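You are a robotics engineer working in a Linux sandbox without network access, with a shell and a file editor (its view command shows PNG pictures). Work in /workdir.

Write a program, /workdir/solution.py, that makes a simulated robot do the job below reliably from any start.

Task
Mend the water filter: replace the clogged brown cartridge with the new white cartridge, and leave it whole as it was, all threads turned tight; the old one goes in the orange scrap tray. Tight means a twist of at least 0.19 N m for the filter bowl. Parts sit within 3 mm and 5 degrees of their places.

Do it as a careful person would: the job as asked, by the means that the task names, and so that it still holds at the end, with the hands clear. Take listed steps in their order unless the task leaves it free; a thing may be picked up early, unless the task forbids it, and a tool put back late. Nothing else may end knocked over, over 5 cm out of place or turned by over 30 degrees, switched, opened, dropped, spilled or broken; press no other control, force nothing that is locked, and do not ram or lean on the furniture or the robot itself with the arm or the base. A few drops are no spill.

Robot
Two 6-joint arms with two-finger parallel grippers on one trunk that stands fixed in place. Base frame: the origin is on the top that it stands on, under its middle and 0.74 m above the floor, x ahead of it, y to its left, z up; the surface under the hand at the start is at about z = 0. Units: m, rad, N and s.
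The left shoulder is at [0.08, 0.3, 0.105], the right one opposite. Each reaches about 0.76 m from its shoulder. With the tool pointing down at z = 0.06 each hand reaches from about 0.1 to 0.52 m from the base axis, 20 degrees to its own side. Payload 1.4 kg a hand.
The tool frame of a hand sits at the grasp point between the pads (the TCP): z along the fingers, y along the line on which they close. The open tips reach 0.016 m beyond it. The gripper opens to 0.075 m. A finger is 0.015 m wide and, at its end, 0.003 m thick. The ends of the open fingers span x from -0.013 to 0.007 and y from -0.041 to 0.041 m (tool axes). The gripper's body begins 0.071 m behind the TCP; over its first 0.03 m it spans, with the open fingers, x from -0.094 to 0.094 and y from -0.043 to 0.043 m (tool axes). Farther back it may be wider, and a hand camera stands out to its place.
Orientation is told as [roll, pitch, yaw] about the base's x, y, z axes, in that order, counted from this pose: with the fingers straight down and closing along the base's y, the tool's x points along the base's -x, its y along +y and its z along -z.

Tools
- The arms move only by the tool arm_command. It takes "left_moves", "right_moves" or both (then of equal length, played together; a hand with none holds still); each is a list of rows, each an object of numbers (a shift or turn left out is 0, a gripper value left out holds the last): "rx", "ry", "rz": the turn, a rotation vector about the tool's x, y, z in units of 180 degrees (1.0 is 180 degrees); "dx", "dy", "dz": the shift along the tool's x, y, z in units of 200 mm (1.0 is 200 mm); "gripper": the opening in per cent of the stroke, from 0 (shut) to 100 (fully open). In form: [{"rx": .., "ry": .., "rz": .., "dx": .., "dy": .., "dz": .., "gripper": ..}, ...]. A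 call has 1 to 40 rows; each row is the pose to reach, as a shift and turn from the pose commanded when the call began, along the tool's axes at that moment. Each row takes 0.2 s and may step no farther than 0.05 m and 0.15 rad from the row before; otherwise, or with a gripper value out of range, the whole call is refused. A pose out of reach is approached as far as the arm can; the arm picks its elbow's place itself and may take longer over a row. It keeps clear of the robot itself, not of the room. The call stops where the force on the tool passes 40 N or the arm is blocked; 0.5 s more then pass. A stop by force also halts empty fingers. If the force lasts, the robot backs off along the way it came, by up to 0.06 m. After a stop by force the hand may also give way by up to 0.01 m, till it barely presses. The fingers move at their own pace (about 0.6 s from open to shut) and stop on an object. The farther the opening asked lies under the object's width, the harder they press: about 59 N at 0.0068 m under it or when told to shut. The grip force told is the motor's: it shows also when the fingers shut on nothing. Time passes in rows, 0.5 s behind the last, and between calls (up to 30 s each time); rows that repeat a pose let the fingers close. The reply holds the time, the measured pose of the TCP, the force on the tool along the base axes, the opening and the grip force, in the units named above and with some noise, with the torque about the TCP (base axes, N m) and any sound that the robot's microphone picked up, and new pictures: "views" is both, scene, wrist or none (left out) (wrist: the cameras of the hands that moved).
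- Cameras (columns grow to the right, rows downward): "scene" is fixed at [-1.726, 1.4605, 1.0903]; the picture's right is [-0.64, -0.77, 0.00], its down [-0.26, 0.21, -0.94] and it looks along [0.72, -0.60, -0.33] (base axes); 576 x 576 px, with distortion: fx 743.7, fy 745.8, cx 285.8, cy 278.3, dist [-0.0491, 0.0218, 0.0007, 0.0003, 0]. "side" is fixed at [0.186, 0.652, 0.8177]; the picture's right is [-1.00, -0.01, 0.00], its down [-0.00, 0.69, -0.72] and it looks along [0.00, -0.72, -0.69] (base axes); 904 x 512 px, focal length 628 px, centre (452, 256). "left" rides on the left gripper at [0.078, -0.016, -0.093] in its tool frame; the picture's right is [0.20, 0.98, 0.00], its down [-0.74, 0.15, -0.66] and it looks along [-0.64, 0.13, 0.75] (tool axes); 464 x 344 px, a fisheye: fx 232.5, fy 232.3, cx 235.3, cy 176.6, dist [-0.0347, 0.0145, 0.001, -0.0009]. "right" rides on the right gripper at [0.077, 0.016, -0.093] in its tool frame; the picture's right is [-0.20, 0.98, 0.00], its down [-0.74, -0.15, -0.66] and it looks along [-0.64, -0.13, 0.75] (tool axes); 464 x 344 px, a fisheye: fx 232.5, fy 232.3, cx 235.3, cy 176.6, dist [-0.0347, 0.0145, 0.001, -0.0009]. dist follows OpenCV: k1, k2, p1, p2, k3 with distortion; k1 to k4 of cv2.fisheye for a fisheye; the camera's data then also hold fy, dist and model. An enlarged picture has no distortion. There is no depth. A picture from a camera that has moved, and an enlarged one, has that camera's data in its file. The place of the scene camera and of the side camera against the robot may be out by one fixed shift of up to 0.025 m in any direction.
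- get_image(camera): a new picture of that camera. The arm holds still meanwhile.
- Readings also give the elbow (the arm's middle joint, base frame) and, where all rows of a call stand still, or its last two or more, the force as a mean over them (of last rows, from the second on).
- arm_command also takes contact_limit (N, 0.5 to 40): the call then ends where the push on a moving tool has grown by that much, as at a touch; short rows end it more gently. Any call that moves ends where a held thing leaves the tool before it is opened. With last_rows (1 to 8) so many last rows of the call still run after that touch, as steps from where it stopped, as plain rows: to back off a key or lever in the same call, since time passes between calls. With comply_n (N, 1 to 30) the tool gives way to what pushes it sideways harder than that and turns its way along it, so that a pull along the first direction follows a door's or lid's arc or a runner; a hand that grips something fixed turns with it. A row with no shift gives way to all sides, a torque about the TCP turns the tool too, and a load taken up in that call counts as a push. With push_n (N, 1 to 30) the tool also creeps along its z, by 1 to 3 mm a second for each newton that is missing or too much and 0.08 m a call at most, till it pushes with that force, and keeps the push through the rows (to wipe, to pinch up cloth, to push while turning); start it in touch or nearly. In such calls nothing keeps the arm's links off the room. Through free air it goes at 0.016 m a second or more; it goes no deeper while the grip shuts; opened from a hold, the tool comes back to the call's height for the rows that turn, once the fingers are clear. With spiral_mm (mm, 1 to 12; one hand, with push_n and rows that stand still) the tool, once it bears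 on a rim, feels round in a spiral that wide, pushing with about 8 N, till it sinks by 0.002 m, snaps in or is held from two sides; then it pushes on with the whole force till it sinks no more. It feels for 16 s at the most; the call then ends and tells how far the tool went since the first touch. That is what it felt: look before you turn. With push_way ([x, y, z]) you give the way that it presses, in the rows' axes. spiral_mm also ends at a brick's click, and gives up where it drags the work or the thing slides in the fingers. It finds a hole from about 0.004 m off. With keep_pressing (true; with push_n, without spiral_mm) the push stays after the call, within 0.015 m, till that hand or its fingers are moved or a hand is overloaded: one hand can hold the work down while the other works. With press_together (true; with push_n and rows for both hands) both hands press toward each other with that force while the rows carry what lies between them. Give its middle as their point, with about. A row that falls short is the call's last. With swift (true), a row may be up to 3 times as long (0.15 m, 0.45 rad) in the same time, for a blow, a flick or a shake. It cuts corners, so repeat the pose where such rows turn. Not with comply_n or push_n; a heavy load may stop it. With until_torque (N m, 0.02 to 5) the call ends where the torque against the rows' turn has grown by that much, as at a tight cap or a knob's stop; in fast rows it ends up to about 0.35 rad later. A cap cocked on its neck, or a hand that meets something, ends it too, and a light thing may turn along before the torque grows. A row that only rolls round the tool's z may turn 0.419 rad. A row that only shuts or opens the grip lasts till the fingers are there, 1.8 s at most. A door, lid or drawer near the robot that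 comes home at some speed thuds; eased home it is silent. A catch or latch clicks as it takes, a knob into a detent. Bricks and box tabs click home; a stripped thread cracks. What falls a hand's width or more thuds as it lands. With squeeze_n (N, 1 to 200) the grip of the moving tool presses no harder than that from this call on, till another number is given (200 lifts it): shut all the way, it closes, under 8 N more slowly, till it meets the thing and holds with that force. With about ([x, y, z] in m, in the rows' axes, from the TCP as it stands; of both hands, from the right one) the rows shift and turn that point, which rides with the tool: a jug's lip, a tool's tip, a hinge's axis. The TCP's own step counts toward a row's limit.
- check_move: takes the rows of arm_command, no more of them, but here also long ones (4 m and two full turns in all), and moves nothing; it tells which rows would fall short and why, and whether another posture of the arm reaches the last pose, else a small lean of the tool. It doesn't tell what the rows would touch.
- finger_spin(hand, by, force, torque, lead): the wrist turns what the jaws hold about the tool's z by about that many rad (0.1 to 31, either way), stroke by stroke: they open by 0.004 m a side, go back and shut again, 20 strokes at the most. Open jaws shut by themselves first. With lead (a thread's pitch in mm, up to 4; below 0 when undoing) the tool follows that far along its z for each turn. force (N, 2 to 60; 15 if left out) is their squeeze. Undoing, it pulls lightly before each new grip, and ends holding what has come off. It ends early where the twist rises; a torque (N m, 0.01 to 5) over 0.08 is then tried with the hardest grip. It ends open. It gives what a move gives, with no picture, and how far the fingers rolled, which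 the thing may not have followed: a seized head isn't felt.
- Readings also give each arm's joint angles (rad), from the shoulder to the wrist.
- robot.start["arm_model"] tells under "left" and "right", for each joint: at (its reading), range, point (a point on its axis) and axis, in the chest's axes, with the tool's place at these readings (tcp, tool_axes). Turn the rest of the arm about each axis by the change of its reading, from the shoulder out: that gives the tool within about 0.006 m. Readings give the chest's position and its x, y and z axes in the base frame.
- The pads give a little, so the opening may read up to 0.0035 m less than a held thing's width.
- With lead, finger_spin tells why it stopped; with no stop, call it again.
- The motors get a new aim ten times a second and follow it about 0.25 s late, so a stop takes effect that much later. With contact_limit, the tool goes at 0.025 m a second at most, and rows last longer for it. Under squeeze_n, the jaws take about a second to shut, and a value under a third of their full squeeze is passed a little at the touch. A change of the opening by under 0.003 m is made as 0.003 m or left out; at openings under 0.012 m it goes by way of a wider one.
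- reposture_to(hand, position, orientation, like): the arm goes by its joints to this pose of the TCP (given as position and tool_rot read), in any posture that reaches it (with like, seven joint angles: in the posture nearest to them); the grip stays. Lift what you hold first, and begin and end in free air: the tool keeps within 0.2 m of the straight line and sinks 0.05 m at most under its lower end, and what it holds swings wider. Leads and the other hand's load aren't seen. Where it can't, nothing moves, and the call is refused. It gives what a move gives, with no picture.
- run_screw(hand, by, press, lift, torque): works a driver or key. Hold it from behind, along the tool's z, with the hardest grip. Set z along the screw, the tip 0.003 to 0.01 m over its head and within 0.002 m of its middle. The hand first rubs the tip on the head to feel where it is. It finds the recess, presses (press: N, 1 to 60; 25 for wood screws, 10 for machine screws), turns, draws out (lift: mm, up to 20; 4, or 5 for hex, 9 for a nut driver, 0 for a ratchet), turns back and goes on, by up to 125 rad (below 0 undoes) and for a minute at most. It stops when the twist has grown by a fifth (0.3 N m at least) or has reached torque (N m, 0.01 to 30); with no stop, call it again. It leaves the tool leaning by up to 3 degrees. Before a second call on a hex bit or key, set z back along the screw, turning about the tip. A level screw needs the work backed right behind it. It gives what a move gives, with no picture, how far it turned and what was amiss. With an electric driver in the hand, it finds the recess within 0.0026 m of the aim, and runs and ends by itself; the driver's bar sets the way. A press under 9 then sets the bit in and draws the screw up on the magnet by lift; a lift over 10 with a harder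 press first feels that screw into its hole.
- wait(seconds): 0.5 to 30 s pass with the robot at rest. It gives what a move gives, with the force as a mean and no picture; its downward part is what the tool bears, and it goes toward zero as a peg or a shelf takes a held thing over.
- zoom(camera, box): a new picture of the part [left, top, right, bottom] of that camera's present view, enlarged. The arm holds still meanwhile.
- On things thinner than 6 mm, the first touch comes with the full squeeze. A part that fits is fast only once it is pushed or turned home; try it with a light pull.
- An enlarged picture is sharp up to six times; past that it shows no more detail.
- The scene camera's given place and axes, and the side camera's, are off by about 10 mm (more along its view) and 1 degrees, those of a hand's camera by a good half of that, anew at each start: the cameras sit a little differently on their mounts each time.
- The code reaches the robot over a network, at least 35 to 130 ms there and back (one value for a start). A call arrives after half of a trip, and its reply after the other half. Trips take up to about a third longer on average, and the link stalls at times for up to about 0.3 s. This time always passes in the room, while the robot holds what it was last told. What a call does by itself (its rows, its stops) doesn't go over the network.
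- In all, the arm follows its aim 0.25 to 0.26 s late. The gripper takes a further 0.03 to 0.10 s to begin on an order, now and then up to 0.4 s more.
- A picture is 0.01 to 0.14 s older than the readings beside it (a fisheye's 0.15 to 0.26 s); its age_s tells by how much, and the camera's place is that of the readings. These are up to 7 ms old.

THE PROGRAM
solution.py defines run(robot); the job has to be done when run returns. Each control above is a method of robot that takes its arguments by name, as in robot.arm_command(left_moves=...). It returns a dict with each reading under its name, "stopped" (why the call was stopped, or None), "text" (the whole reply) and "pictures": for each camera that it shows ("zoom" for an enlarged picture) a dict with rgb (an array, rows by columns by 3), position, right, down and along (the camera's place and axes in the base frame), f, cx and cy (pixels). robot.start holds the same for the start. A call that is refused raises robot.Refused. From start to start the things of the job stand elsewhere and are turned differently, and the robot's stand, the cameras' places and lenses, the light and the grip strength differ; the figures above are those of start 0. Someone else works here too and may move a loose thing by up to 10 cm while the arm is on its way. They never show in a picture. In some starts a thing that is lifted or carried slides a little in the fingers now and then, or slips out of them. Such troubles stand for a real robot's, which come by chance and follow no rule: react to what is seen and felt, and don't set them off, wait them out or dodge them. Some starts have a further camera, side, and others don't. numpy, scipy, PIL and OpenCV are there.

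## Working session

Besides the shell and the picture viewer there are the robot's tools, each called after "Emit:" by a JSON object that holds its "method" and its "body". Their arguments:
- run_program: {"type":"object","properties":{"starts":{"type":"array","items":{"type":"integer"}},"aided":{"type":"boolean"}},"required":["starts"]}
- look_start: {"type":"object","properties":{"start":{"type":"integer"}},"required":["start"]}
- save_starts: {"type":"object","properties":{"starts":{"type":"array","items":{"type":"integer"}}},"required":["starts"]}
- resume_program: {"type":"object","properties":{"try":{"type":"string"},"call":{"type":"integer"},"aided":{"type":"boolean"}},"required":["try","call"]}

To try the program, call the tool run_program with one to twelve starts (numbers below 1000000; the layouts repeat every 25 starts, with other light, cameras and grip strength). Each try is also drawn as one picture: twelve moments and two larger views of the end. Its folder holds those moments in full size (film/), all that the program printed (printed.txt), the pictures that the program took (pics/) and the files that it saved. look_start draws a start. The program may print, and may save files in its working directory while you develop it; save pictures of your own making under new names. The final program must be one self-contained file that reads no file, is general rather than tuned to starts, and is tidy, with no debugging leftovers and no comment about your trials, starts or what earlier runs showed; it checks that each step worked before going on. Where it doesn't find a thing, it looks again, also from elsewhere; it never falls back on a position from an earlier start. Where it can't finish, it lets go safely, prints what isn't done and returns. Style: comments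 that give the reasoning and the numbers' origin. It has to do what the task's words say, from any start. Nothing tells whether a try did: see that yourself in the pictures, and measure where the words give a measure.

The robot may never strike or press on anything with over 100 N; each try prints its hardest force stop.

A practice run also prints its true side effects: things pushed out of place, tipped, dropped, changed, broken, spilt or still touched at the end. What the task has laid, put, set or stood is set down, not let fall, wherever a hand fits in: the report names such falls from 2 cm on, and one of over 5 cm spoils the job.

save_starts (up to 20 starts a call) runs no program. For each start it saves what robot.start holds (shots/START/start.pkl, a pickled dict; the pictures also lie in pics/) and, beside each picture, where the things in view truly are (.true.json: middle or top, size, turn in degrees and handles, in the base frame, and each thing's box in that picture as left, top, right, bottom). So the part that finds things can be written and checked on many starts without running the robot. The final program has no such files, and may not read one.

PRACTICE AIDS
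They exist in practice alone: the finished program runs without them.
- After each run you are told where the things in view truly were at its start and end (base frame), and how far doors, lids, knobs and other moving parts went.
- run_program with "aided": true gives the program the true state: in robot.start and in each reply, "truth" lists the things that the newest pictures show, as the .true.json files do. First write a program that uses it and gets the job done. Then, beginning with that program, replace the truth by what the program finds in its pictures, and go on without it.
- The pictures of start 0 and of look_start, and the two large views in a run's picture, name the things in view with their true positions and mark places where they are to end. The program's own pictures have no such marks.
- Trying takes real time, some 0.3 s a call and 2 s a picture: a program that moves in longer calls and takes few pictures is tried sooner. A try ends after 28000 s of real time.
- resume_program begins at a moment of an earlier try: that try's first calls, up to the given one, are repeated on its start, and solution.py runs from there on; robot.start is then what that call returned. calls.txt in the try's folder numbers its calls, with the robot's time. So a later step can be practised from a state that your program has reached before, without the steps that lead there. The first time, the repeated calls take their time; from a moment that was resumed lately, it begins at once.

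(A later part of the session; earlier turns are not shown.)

```bash
cd /workdir && wc -l src/p*.py && cat src/p7.py
```

```text
  170 src/p1.py
  280 src/p2.py
  205 src/p3.py
  147 src/p4.py
  112 src/p5.py
   97 src/p6.py
  233 src/p7.py
  379 src/p8.py
 1623 total


# ----------------------------------------------------------------- the job

class Moved(Trouble):
    """A thing isn't where the plan had it, so the plan is made anew."""


SQUEEZE = 30  # N, for carrying and for the knob, round which the fingers then slip before 1.1 N m
# Over the thread's last 30 degrees the twist rises to about 0.33 N m, then the bowl meets its seat.
# 0.19 N m is asked, and the arm's friction adds up to 0.15 to the reading.
TIGHT = 0.42

MAX_STEPS, MAX_FAILURES = 80, 5  # the job takes 17 to 21 steps if all goes well; failures count in a row

# Where each hand looks from: (turn of the arm toward the middle, roll of the hand, reach).
FIRST_LOOKS = [(0, 100), (55, 100), (55, -100), (0, -100), (-55, -100), (-55, 100)]
FURTHER_LOOKS = [(-28, 70, 0.32), (28, 70, 0.32), (80, 40), (80, -100), (28, -70, 0.32), (-28, -70, 0.32), (-70, 0)]


class Job:
    """Keeps track of where every part is, and picks each step from that. So a failed step can be taken up again."""

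    def __init__(self, robot):
        self.robot, self.room = robot, fixtures()
        self.arms = [Arm(robot, side, self.room) for side in ("left", "right")]
        self.arms[0].other, self.arms[1].other = self.arms[::-1]
        self.filter, self.tray, self.leaflet = Pile(CLOGGED), Tray(), Leaflet()
        self.piles = [self.filter, Pile([WHITE])]  # all that stands; a held pile is with its arm
        self.filter.loose, self.screwed = 0.0, True
        self.places = None  # where the table is bare
        self.leeway = 0.025  # how far a thing may stand from where a plan has it
        self.drift = np.zeros(3)  # how far the readings stray from the true arc in a stroke on the knob

    # ------------------------------------------------------------ seeing

    def place(self, thing, pose):
        thing.pose = pose
        self.room[thing] = thing.body()

    def pile_of(self, part):
        return next((pile for pile in self.piles if part in pile.parts), None)

    def look(self, arm, at=None):
        picture = self.robot.get_image(camera=arm.side)["pictures"][arm.side]
        if arm.camera is arm.given_camera:
            measure_mount(arm, picture)
        view = View(arm, picture)
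        arm.pose = view.tool
        view.screens = [(pile.shape(), pile.pose) for pile in self.piles if at and pile is not at and pile.pose]
        return view

    def survey(self):
        """Lifts both hands over everything, measures the cameras' mounts and finds the things."""
        for arm in self.arms:
            measure_mount(arm, self.robot.start["pictures"][arm.side])
        if play({arm: rise(arm) for arm in self.arms}):
            raise Trouble("a hand was stopped as it rose")
        feet = np.array([arm.foot[:2] for arm in self.arms])
        self.room["unseen"] = lambda X: np.maximum(X[..., 2] - 0.27, 0.2 - norm(X[..., None, :2] - feet, axis=-1).min(-1))
        views, missing = [], [self.leaflet, self.tray, *self.piles]
        for looks in (FIRST_LOOKS, FURTHER_LOOKS):
            for arm in self.arms:
                views += self.tour(arm, looks)
                learn_table(arm, [view for view in views if view.arm is arm])
            for thing in missing:
                thing.pose = place_in(views, thing)
            missing = [thing for thing in missing if not thing.pose]
            if not missing:
                break
        if missing or any(arm.camera is arm.given_camera for arm in self.arms):
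            raise Trouble(f"the {missing[0].name} wasn't found" if missing else "a camera doesn't show its fingers")
        del self.room["unseen"]
        self.room["wall"] = wall_behind(self.filter.pose, self.leaflet.pose)
        self.places = bare_table(views)
        for thing in (self.leaflet, self.tray, *self.piles):
            self.place(thing, thing.pose)

    def tour(self, arm, looks):
        for look in looks:
            try:
                arm.travel(arm.look_pose(*look))
            except Blocked:
                continue
            yield self.look(arm)
        self.rest(arm)

    def seek(self, thing):
        """Looks for a thing from high up, with whichever hands are free to roll."""
        for looks, arm in itertools.product((FIRST_LOOKS, FURTHER_LOOKS), self.arms):
            if not arm.held:
                self.rest(arm.other)
                pose = place_in(list(self.tour(arm, looks)), thing, 0.25)
                if pose:
                    return self.place(thing, pose)
        raise Trouble(f"the {thing.name} is nowhere to be seen")

    def find(self, arm, thing):
        """The first close look at a thing: its pose as this arm's readings have it here."""
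        view = self.look(arm, thing)
        if arm.held:
            self.measure_load(view)
        hand = compose(inverse(thing.pose), arm.pose)[0]  # about which its readings lean by 2 to 6 degrees
        sight = view.fit(thing.shape(), thing.pose, likely([0.012, 0.012, 0.007], [0.06, 0.06, 0.04]), hand)
        if sight.match < thing.least_match:
            found = search(view, thing, 0.16)
            if not found:
                self.seek(thing)
                raise Moved(f"the {thing.name} wasn't in sight")
            sight = found[0][1]
        planned = thing.pose[0]
        self.place(thing, levelled(view, sight.pose))
        if norm(thing.pose[0] - planned) > self.leeway:
            self.leeway += 0.007  # the two arms may disagree for good, by up to 0.05
            raise Moved(f"the {thing.name} stands {norm(thing.pose[0] - planned):.3f} m from where it was seen")
        return sight.pose

    def follow(self, view, thing, seen):
        """A thing's pose after a short move, in which the readings drift by a few mm."""
        for scale in (1, 3):
            sight = view.fit(thing.shape(), seen, scale * likely(0.003, 0.012), thing.pivot)
            if sight.match > thing.least_match - 0.07:
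                return sight.pose
        raise Moved(f"the {thing.name} was lost from sight")

    def measure_load(self, view):
        """Updates how the load sits in the hand, as it may slide. The pads keep it in the middle and square."""
        held, pinch = view.arm.held, inverse(view.arm.held.pose)[0] + PINCH @ view.arm.held.pose[1]
        sights = [view.fit(held.shape(), compose(view.tool, held.pose),
                           likely([slide, 0.0007, slide], [0.015, swivel, 0.015], view.tool[1]), pinch)
                  for slide, swivel in ((0.0015, 0.02), (0.006, 0.12))]
        sight = sights[sights[1].match > sights[0].match + 0.06]
        if sight.match < 0.35:
            raise Trouble(f"the {held.name} can't be made out in the hand")
        held.pose = compose(inverse(view.tool), sight.pose)
        view.screens.append((held.screen(), sight.pose))

    # ---------------------------------------------------------- deciding

    def next_parts(self):
        """What to take next, or None when all is in place."""
        old, new, mesh = self.pile_of(BROWN), self.pile_of(WHITE), self.pile_of(LOWER_MESH)
        first = next((part for part in (BOWL, RESIN) if old and part in old.parts), None)
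        if not first and mesh is not new and not any(self.can_press(arm, new.pose[0], new) > ENOUGH for arm in self.pressers()):
            first = WHITE  # to where the mesh can be pressed on
        first = first or (BROWN if old else LOWER_MESH if mesh is not new else self.wanted())
        return first and self.pile_of(first).parts[self.pile_of(first).parts.index(first):]

    def wanted(self):
        return next((part for part in MENDED if part not in self.filter.parts), None)

    def pressers(self):
        """The arms that may hold the mesh: while the brown cartridge hangs on it, the other has to reach the tray."""
        if BROWN not in (self.pile_of(LOWER_MESH) or self.filter).parts:
            return self.arms
        return [arm for arm in self.arms if self.prospect(arm, [BROWN, LOWER_MESH], Hold(0, STRAIGHT)) > ENOUGH]

    def can_press(self, arm, place, target):
        return access(arm, target, place + WHITE.height * UP, [LOWER_MESH], holds([LOWER_MESH])[0])[0]

    def destination(self, parts):
        """Where parts belong just now; None means anywhere on the table."""
        if BROWN in parts:
            return self.tray if len(parts) == 1 else HANDS if len(parts) == 2 else None
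        if parts == [LOWER_MESH]:
            return self.pile_of(WHITE)
        return self.filter if parts[0] is self.wanted() and parts != [WHITE] and BROWN not in self.filter.parts else None

    def prospect(self, arm, parts, hold):
        """The clearance with which an arm with this hold can bring parts to where they belong."""
        target = self.destination(parts)
        if hold.tilt != STRAIGHT and (target is HANDS or parts == [LOWER_MESH]):
            return -1.0
        if target is HANDS:
            return self.prospect(arm.other, [BROWN], FROM_BELOW)
        return access(arm, target, seat_on(target, parts), parts, hold)[0] if target else AMPLE

    def free_place(self, arm, parts, hold):
        """A place on the table for parts, out of the way, from which they can go on. Returns it with a yaw."""
        places = self.places[norm(self.places - arm.foot, axis=1) < 0.6]
        space = np.min([body(places + 0.005 * UP) for key, body in self.room.items() if key != "table"], 0)
        # The hands come at each thing from their arms' side.
        lanes = np.min([rod(hand.foot, thing.pose[0], 0)(places) for hand in self.arms for thing in (self.tray, *self.piles)], 0)
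        merit = np.minimum(space, 0.12) + np.minimum(lanes, 0.15) - 0.1 * norm(places - [0.25, 0, 0], axis=1)
        onward = [(hand, way) for hand in self.arms for way in holds(parts) if self.prospect(hand, parts, way) > ENOUGH]
        choices = []
        for k in np.argsort(-merit):
            clear, yaw = access(arm, "place", places[k], parts, hold) if space[k] > 0.06 else (-1, 0)
            if clear > ENOUGH and parts == [WHITE]:
                clear = min(clear, max(self.can_press(hand, places[k], "place") for hand in self.pressers() or self.arms))
            elif clear > ENOUGH and onward and self.destination(parts):
                clear = min(clear, max(access(hand, "place", places[k], parts, way)[0] for hand, way in onward))
            choices.append((clear, places[k], yaw))
            if clear > AMPLE - 0.005:
                break
        clear, place, yaw = max(choices, key=lambda choice: choice[0])
        if clear < ENOUGH:
            raise Trouble(f"there is no free place for the {parts[0].name}")
        return place, yaw

    def step(self):
        """Does the next thing. Returns True once the filter is whole and tight."""
        loaded = sorted((arm for arm in self.arms if arm.held), key=lambda arm: BROWN not in arm.held.parts)
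        if loaded:
            return self.deliver(loaded[0])
        parts = self.next_parts()
        if not parts:
            self.tighten()
            return True
        return self.unscrew() if self.screwed else self.fetch(parts)

    def fetch(self, parts):
        """Takes parts with an arm that can also deliver them, or else with one that can bring them nearer."""
        pile, choices = self.pile_of(parts[0]), []
        for arm in self.arms:
            for rank, hold in enumerate(holds(parts)):
                clear, yaw = access(arm, pile, pile.pose[0] + pile.level(parts[0]) * UP, parts, hold)
                if clear > 0:
                    both = min(clear, self.prospect(arm, parts, hold))
                    choices.append(((both > ENOUGH, (both if both > ENOUGH else clear) - 0.002 * rank), arm, hold, yaw))
        if not choices:
            raise Trouble(f"neither hand gets at the {parts[0].name}")
        self.take(pile, parts, *max(choices, key=lambda choice: choice[0])[1:])

    def deliver(self, arm):
        parts, hold = arm.held.parts, arm.hold
        target = self.destination(parts)
        if not target or self.prospect(arm, parts, hold) < ENOUGH / 2:
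            return self.set_aside(arm)
        if target is HANDS:
            return self.pull_apart(arm)
        yaw = access(arm, target, seat_on(target, parts), parts, hold)[1]
        return self.scrap(arm, yaw) if target is self.tray else self.stack(arm, target, yaw)
```

```bash
cd /workdir && cat src/p8.py
```

```text
    # ---------------------------------------------------------- handling

    def rest(self, arm):
        if len(arm.line(arm.rest, 0.005)) > 1:
            arm.travel(arm.rest)

    def steer(self, arm, thing, seen, goal, tolerance):
        """Moves the hand until a picture shows it at goal(seen). Returns the thing's pose as last seen."""
        def miss():
            point, (p, R) = arm.held.pose[0] if arm.held else PINCH, goal(seen)
            off = (p - arm.pose[0] + (R - arm.pose[1]) @ point) @ seen[1]
            return np.hypot(norm(off * [1, 1, 0.3 if arm.held else 1]), 0.02 * norm(rotvec(R @ arm.pose[1].T)))

        for _ in range(8):
            if miss() < tolerance:
                break
            arm.glide(goal(seen))
            seen = self.sight(arm, thing, seen)
        if miss() > tolerance + (0.0015 if arm.held and BOWL not in arm.held.parts else 0.003):
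            raise Trouble(f"the {arm.side} hand stays {miss():.4f} m off its place at the {thing.name}")
        return seen

    def sight(self, arm, thing, seen):
        view = self.look(arm, thing)
        if arm.held:
            self.measure_load(view)
        return self.follow(view, thing, seen)

    def close_in(self, arm, pile, seen, slot, back):
        """From that far back, brings the open fingers round a pile until it is at slot in tool axes."""
        R = arm.aim[1]
        for left in [back] + [stage for stage in (0.05, 0.02, 0) if stage < back - 0.02]:
            seen = self.steer(arm, pile, seen, lambda at: backed(mated(slot, at, R), left), 0.0015 + 0.05 * left)
            arm.way_out = backed(arm.aim, back - left)
        return seen

    def approach(self, arm, pile, level, hold, yaw, back):
        """Sets the open hand for a hold on the parts from that level up. Returns the pile's pose as seen."""
        self.rest(arm.other)
        arm.grip(FULL_OPENING)
        arm.travel(backed(shifted(grasp(hold, yaw), pile.pose[0] + level * UP), back))
        return self.close_in(arm, pile, self.find(arm, pile), raised(inverse(grasp(hold, 0)), -level), back)

    def clasp(self, arm, width, squeeze):
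        """The pads give by up to 0.0035, and the knob is 0.003 wider across its corners."""
        arm.grip(0, squeeze)
        if not -0.005 < arm.gap - width < 0.004:
            raise Trouble(f"the {arm.side} fingers shut to {arm.gap:.4f} m where {width:.4f} m was due")

    def withdraw(self, arm, opening=FULL_OPENING):
        """Takes the strain off the wrist, so that it doesn't spring, then opens and draws back."""
        arm.play([arm.pose])
        arm.grip(opening)
        arm.held = None
        arm.glide(arm.way_out)
        arm.way_out = None

    def take(self, pile, parts, arm, hold, yaw):
        level, back = pile.level(parts[0]), stand_off(parts, hold)
        seen = self.approach(arm, pile, level, hold, yaw, back)
        self.clasp(arm, 2 * Pile(parts).reach, SQUEEZE)
        seen = self.sight(arm, pile, seen)
        start, whole = arm.pose, compose(inverse(arm.pose), seen)
        arm.nudge(shifted(start, 0.03 * seen[1][:, 2]), 0.004)
        first = self.parting(self.look(arm, pile), pile, seen, whole) if arm.pose[0][2] > start[0][2] + 0.022 else None
        if not first:
            self.lower(arm, arm.pose[0][2] - start[0][2])
            self.screwed = pile is self.filter and parts[0] is BOWL
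            raise Trouble(f"the {parts[0].name} didn't come up")
        k, lifted = pile.parts.index(first), pile.level(first)
        arm.held, arm.way_out = Pile(pile.parts[k:], raised(whole, lifted)), None
        arm.hold, arm.stance = Hold(hold.height + level - lifted, hold.tilt), yawed(-yaw) @ seen[1]
        del pile.parts[k:]
        if pile.parts:
            self.place(pile, pile.pose)
        else:
            self.piles.remove(pile)
            del self.room[pile]
        rest_of_way = lift_of(arm.held.parts, pile) - 0.03
        if rest_of_way > 0.03:  # the bowl has 0.003 to spare round the stack
            for height in np.linspace(0.03, 0.03 + rest_of_way, 5)[:-1]:
                seen = self.centre(arm, pile, seen, lifted + height, start[1], 0.002)
            rest_of_way /= 4
        arm.glide(shifted(arm.pose, rest_of_way * seen[1][:, 2]))

    def parting(self, view, pile, seen, whole):
        """The lowest part that came up with the hand, if any: that of the load whose outline fits the picture best."""
        def evidence(parts, pose, chance):
            sight = view.fit(Pile(parts).shape(), pose, likely(0.002, 0.015), Pile(parts).pivot)
            return (sight.match - chance) * sight.length

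        loads = {k: Pile(pile.parts[k:], compose(view.tool, raised(whole, pile.level(part))))
                 for k, part in enumerate(pile.parts) if part is BOWL or part is not BASE and BOWL not in pile.parts}
        k = max(loads, key=lambda k: evidence(loads[k].parts, loads[k].pose, 0.45))
        stayed, came = evidence(pile.parts, seen, 0.3), evidence(loads[k].parts, loads[k].pose, 0.3)
        view.screens.append((loads[k].screen(), loads[k].pose))
        return pile.parts[k] if came + (k and evidence(pile.parts[:k], seen, 0.3)) > stayed else None

    def centre(self, arm, pile, seen, height, R, tolerance):
        """Brings the load's underside onto a pile's axis at that height."""
        return self.steer(arm, pile, seen, lambda at: mated(arm.held.pose, raised(at, height), R), tolerance)

    def hover(self, arm, foot, place, yaw):
        """Carries the load until its foot (in tool axes) is at place."""
        self.rest(arm.other)
        arm.travel(mated(foot, (place, yawed(yaw) @ arm.stance), leaning(yaw, arm.hold.tilt)))

    def lower(self, arm, depth):
        """Goes down until the load stands: the reading no longer follows, or the force rises. Returns how far that was."""
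        heights, forces = [arm.pose[0][2]], [arm.force[2]]
        while heights[0] - heights[-1] < depth:
            stopped = arm.play([shifted(arm.aim, -0.0025 * UP)])
            heights.append(arm.pose[0][2])
            forces.append(arm.force[2])
            if stopped:
                raise Trouble(f"the {arm.side} hand was stopped on its way down: {stopped}")
            if len(heights) > 3 and (heights[-4] - heights[-1] < 0.0025 or forces[-1] > np.median(forces[:-1]) + 7):
                break
        return heights[0] - heights[-1]

    def set_aside(self, arm):
        pile = arm.held
        place, yaw = self.free_place(arm, pile.parts, arm.hold)
        self.hover(arm, pile.pose, place + 0.045 * UP, yaw)
        self.measure_load(self.look(arm))
        above = mated(pile.pose, (place + 0.045 * UP, yawed(yaw) @ arm.stance), arm.aim[1])
        arm.glide(shifted(above, -0.01 * UP))
        # The table should be met 0.035 further down; the readings are up to 0.02 out.
        if not 0.01 < self.lower(arm, 0.06) < 0.06:
            self.places = self.places[norm(self.places - place, axis=1) > 0.07]
            arm.glide(above)
            raise Trouble(f"the place meant for the {pile.name} isn't bare table")
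        seen, arm.way_out = compose(arm.pose, pile.pose), backed(arm.pose, stand_off(pile.parts, arm.hold))
        self.piles.append(pile)
        self.place(pile, (seen[0] * [1, 1, 0], LEVEL))
        self.withdraw(arm)
        self.find(arm, pile)

    def scrap(self, arm, yaw):
        def foot():
            return arm.held.pose if arm.held.pose[1][2, 2] < 0 else compose(arm.held.pose, UPSIDE_DOWN)

        self.hover(arm, foot(), self.tray.pose[0] + 0.055 * UP, yaw)
        seen, arm.way_out = self.find(arm, self.tray), arm.aim
        for height in (0.055, self.tray.floor + 0.015):
            arm.glide(mated(foot(), raised(seen, height), arm.aim[1]))
            seen = self.sight(arm, self.tray, seen)
        if not 0.005 < self.lower(arm, 0.03) < 0.03:
            raise Trouble("the tray's floor isn't where it was seen")
        arm.way_out = backed(arm.pose, 0.06)
        self.withdraw(arm, 0.066)  # the tray is only 0.11 wide

    def stack(self, arm, target, yaw):
        """Puts the load on a pile: centres it over the spigot by sight, lowers it and sees that it is home."""
        parts = arm.held.parts
        level, lift = Pile(target.parts + parts).level(parts[0]), lift_of(parts, target)
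        # A hand that tilts far has its camera near the bowl's rim, and sees the stack only from further back.
        back = np.interp(arm.hold.tilt, [30 * DEG, 45 * DEG], [0, 0.07]) * heading(yaw) * (BOWL in parts)
        self.hover(arm, arm.held.pose, target.pose[0] + (level + lift) * UP - back, yaw)
        R, seen = arm.aim[1], self.find(arm, target)
        arm.way_out = arm.aim
        for height in np.linspace(lift, 0.012, int(lift / 0.027) + 1):
            seen = self.centre(arm, target, seen, level + height, R, 0.003 if height == lift else 0.002 if parts[0] is BOWL and height > 0.02 else 0.001)
        for _ in range(4):
            arm.nudge(mated(arm.held.pose, raised(seen, level - 0.0015), R), 0.002)
            if parts == [LOWER_MESH]:  # it hides its cartridge, so the depth has to tell; the next lift tries the fit
                self.press(arm, -seen[1][:, 2])
            else:
                seen = self.sight(arm, target, seen)
            offset = compose(inverse(raised(seen, level)), compose(arm.pose, arm.held.pose))[0]
            say('OFFSET', mm(offset))
            if offset[2] < SPIGOT / 2 and (parts == [LOWER_MESH] or norm(offset[:2]) < 0.003):
                break
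            arm.glide(shifted(arm.pose, (0.012 - offset[2]) * seen[1][:, 2]))
            seen = self.centre(arm, target, self.sight(arm, target, seen), level + 0.012, R, 0.0006)
        else:
            raise Trouble(f"the {parts[0].name} doesn't go home on the {target.name}")
        target.parts += parts
        self.place(target, target.pose)
        arm.way_out = backed(arm.pose, stand_off(parts, arm.hold))
        self.withdraw(arm)
        self.find(arm, target)

    def press(self, arm, way):
        """A push fit takes up to 25 N. The reading may be 5 N out, and a step adds up to 5 N."""
        arm.grip(0, 200)
        for _ in range(25):
            if arm.play([shifted(arm.aim, 0.0015 * way)]) or -arm.force @ way > 30:
                arm.play([arm.pose])
                return
        raise Trouble("the mesh meets nothing to press on")

    def pull_apart(self, arm):
        """The other hand takes the brown cartridge from below, and the two pull it off the mesh."""
        other, (middle, yaw) = arm.other, meeting(arm)
        self.rest(other)
        arm.travel(mated(arm.held.pose, (middle + 0.015 * heading(yaw), -leaning(yaw, 90 * DEG)), leaning(yaw, 90 * DEG + STRAIGHT)))
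        self.measure_load(self.look(arm))
        pair = Pile(arm.held.parts, compose(arm.pose, arm.held.pose))
        slot = compose(inverse(grasp(FROM_BELOW, 0)), UPSIDE_DOWN)
        other.grip(FULL_OPENING)
        other.travel(backed(mated(slot, pair.pose, leaning(yaw + np.pi, 90 * DEG + STRAIGHT)), 0.075))
        other.way_out = other.aim
        view = self.look(other)
        # Two arms' errors add up here.
        sights = [view.fit(pair.shape(), shifted(pair.pose, by), likely(0.012, 0.06), pair.pivot)
                  for by in np.vstack([np.zeros(3), 0.015 * LEVEL, -0.015 * LEVEL])]
        sight = max(sights, key=lambda sight: sight.match)
        if sight.match < pair.least_match:
            raise Trouble("the brown cartridge can't be made out from the other hand")
        seen = self.close_in(other, pair, sight.pose, slot, 0.075)
        self.clasp(other, 2 * BROWN.radius, 200)
        arm.grip(0, 200)
        slot = compose(inverse(other.pose), self.sight(other, pair, seen))
        ways = {arm: arm.pose[1] @ arm.held.pose[1][:, 2], other: -other.pose[1] @ slot[1][:, 2]}
        starts = {hand: hand.pose for hand in ways}
        play({hand: [shifted(hand.aim, way * pull) for pull in np.linspace(0.002, 0.03, 15)] for hand, way in ways.items()})
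        play({hand: [hand.pose] for hand in ways})  # with the strain off, the readings tell how far the parts are apart
        parted = sum((hand.pose[0] - starts[hand][0]) @ way for hand, way in ways.items())
        if parted < 2 * SPIGOT or min(arm.gap, other.gap) < 0.045:
            raise Trouble("the brown cartridge didn't come off the mesh")
        other.held, other.hold, other.stance, other.way_out = Pile([BROWN], slot), FROM_BELOW, LEVEL, None
        arm.held = Pile([LOWER_MESH], raised(arm.held.pose, BROWN.height))
        arm.hold = Hold(arm.hold.height - BROWN.height, STRAIGHT)
        for hand in ways:
            hand.grip(0, SQUEEZE)
        play({hand: hand.line(shifted(hand.aim, 0.03 * way)) for hand, way in ways.items()})
        for hand in ways:
            self.measure_load(self.look(hand))

    # --------------------------------------------------------- the thread

    def strokes(self, way):
        """Works the knob like a ratchet, counter-clockwise (way 1) or clockwise (-1).

        Each time that the knob is freshly gripped, yields the arm, the filter as seen and the angle to turn by.
        """
        arm, hold, yaw, angle = ratchet(self.arms, self.filter)
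        seen = self.approach(arm, self.filter, self.filter.level(BOWL), hold, yaw + angle * (way < 0), 0.06)
        R, self.drift = arm.aim[1], np.zeros(3)
        while True:
            self.clasp(arm, KNOB, SQUEEZE)
            start, loose = arm.aim, self.filter.loose
            yield arm, seen, way * angle
            arm.play([arm.pose])
            arm.grip(KNOB + 0.02)
            axis = seen[1][:, 2]
            start = shifted(start, (self.filter.loose - loose) * axis)
            back = arc(arm.aim, seen, rotvec(start[1] @ arm.aim[1].T) @ axis, 0.12)
            # The way back is 0.004 higher, or the open tips would drag the cap along.
            arm.play([shifted(pose, 0.004 * axis) for pose in bent(back, start[0] - back[-1][0])] + [start])
            arm.way_out = backed(start, 0.06)
            slot = raised(inverse(grasp(hold, 0)), -self.filter.level(BOWL))
            seen = self.steer(arm, self.filter, self.sight(arm, self.filter, seen), lambda at: mated(slot, at, R), 0.003)

    def turn(self, arm, seen, angle, step, **options):
        """One stroke, along the thread. Returns whether it was stopped, and how far it went.

        Where the knob pulls the hand off its arc, the next stroke allows for that: a strained thread binds.
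        """
        R, strain, axis = arm.pose[1], arm.pose[0] - arm.aim[0], seen[1][:, 2]
        poses = bent(arc(arm.aim, seen, angle, step), PITCH * angle / (2 * np.pi) * axis + self.drift)
        stopped = arm.play(poses[1:], **options)
        if not stopped:
            self.drift = (self.drift + 0.7 * (arm.pose[0] - arm.aim[0] - strain)).clip(-0.008, 0.008)
        turned = rotvec(arm.pose[1] @ R.T) @ axis
        self.filter.loose = np.clip(self.filter.loose + PITCH * turned / (2 * np.pi), 0, THREAD)
        arm.way_out = backed(arm.pose, 0.06)
        return stopped, abs(turned)

    def lifts(self, arm, seen):
        """A light pull: a bowl in its thread rises by under 0.002, a free one by nearly all of it."""
        arm.play([arm.pose])
        aim, start = arm.aim, arm.pose[0]
        arm.play(arm.line(shifted(arm.pose, 0.007 * seen[1][:, 2]), 0.004))
        rise = (arm.pose[0] - start) @ seen[1][:, 2]
        arm.play(arm.line(aim, 0.004))
        return rise > 0.0035

    def unscrew(self):
        total, free = 0.0, 0
        for arm, seen, angle in self.strokes(1):
            total += self.turn(arm, seen, angle, 0.12)[1]
            free = free + 1 if self.filter.loose > 0.85 * THREAD and self.lifts(arm, seen) else 0
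            if free == 2:
                break
            if total > 12 * np.pi:
                raise Trouble("the bowl doesn't come off its thread")
        self.screwed = False
        self.withdraw(arm)

    def twist(self, arm, seen):
        """Winds up the wrist in small steps. Returns the greatest twist that the bowl stands still against."""
        greatest = 0.0
        for _ in range(10):
            arm.play(arc(arm.aim, seen, -2 * DEG, 1)[-1:] * 3)
            greatest = max(greatest, (arm.torque + np.cross(arm.pose[0] - seen[0], arm.force)) @ seen[1][:, 2])
            if greatest > TIGHT:
                break
        return greatest

    def tighten(self):
        self.screwed, total = True, 0.0
        for arm, seen, angle in self.strokes(-1):
            arm.play([shifted(arm.aim, -0.002 * seen[1][:, 2])])  # a light push starts the thread
            stopped, turned = self.turn(arm, seen, angle, 0.06, until_torque=0.3)
            total += turned
            if stopped and turned < 20 * DEG and self.twist(arm, seen) > TIGHT:
                break
            if total > 12 * np.pi:
                raise Trouble("the bowl doesn't come tight")
        self.withdraw(arm)
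        if self.filter.loose > THREAD / 2:
            self.unscrew()
            raise Trouble("the bowl binds before the end of its thread")

    # ----------------------------------------------------------- mishaps

    def recover(self):
        """After a failed step: takes the hands out of their work, and notes what they have lost."""
        for arm in sorted(self.arms, key=lambda arm: bool(arm.held)):
            if arm.held and arm.gap < 2 * arm.held.reach - 0.012:
                lost, arm.held = arm.held, None
                self.piles.append(lost)
                self.place(lost, (compose(arm.pose, lost.pose)[0] * [1, 1, 0], LEVEL))
            if arm.way_out and not arm.held:
                self.withdraw(arm)
            elif arm.way_out:
                arm.glide(arm.way_out)
                arm.way_out = None

    def work(self):
        """Goes from step to step. A thing that has moved calls for a new plan; a failure also for a new way."""
        failures = 0
        for _ in range(MAX_STEPS):
            try:
                self.recover()
                if self.step():
                    return
                failures = 0
            except Moved as trouble:
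                print(f"Planning anew: {trouble}.")
            except (Trouble, self.robot.Refused) as trouble:
                failures += 1
                if failures > MAX_FAILURES:
                    raise
                print(f"Trying again: {trouble}.")
                for arm in self.arms:
                    arm.failed.append(arm.joints(arm.pose))
        raise Trouble("the job takes too many steps")

    def clear_hands(self):
        """Sets down whatever is still held, and takes the hands away."""
        for arm in self.arms * 3:
            try:
                self.recover()
                if arm.held:
                    self.set_aside(arm)
                self.rest(arm)
            except (Trouble, self.robot.Refused) as trouble:
                print(f"The {arm.side} hand isn't clear yet: {trouble}.")

    def undone(self):
        at_hand = [part for pile in self.piles + [arm.held for arm in self.arms if arm.held] for part in pile.parts]
        missing = [part.name for part in MENDED if part not in self.filter.parts]
        return (["the brown cartridge isn't in the tray"] * (BROWN in at_hand)
                + [f"the filter lacks the {', '.join(missing)}"] * bool(missing) + ["the bowl isn't tight"] * (not missing))


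def run(robot):
    job = Job(robot)
    try:
        job.survey()
        job.work()
        print("Done: the filter is whole and tight, and the brown cartridge is in the tray.")
    except (Trouble, robot.Refused) as trouble:
        print(f"Not done, since {trouble}: {'; '.join(job.undone())}.")
    job.clear_hands()
```

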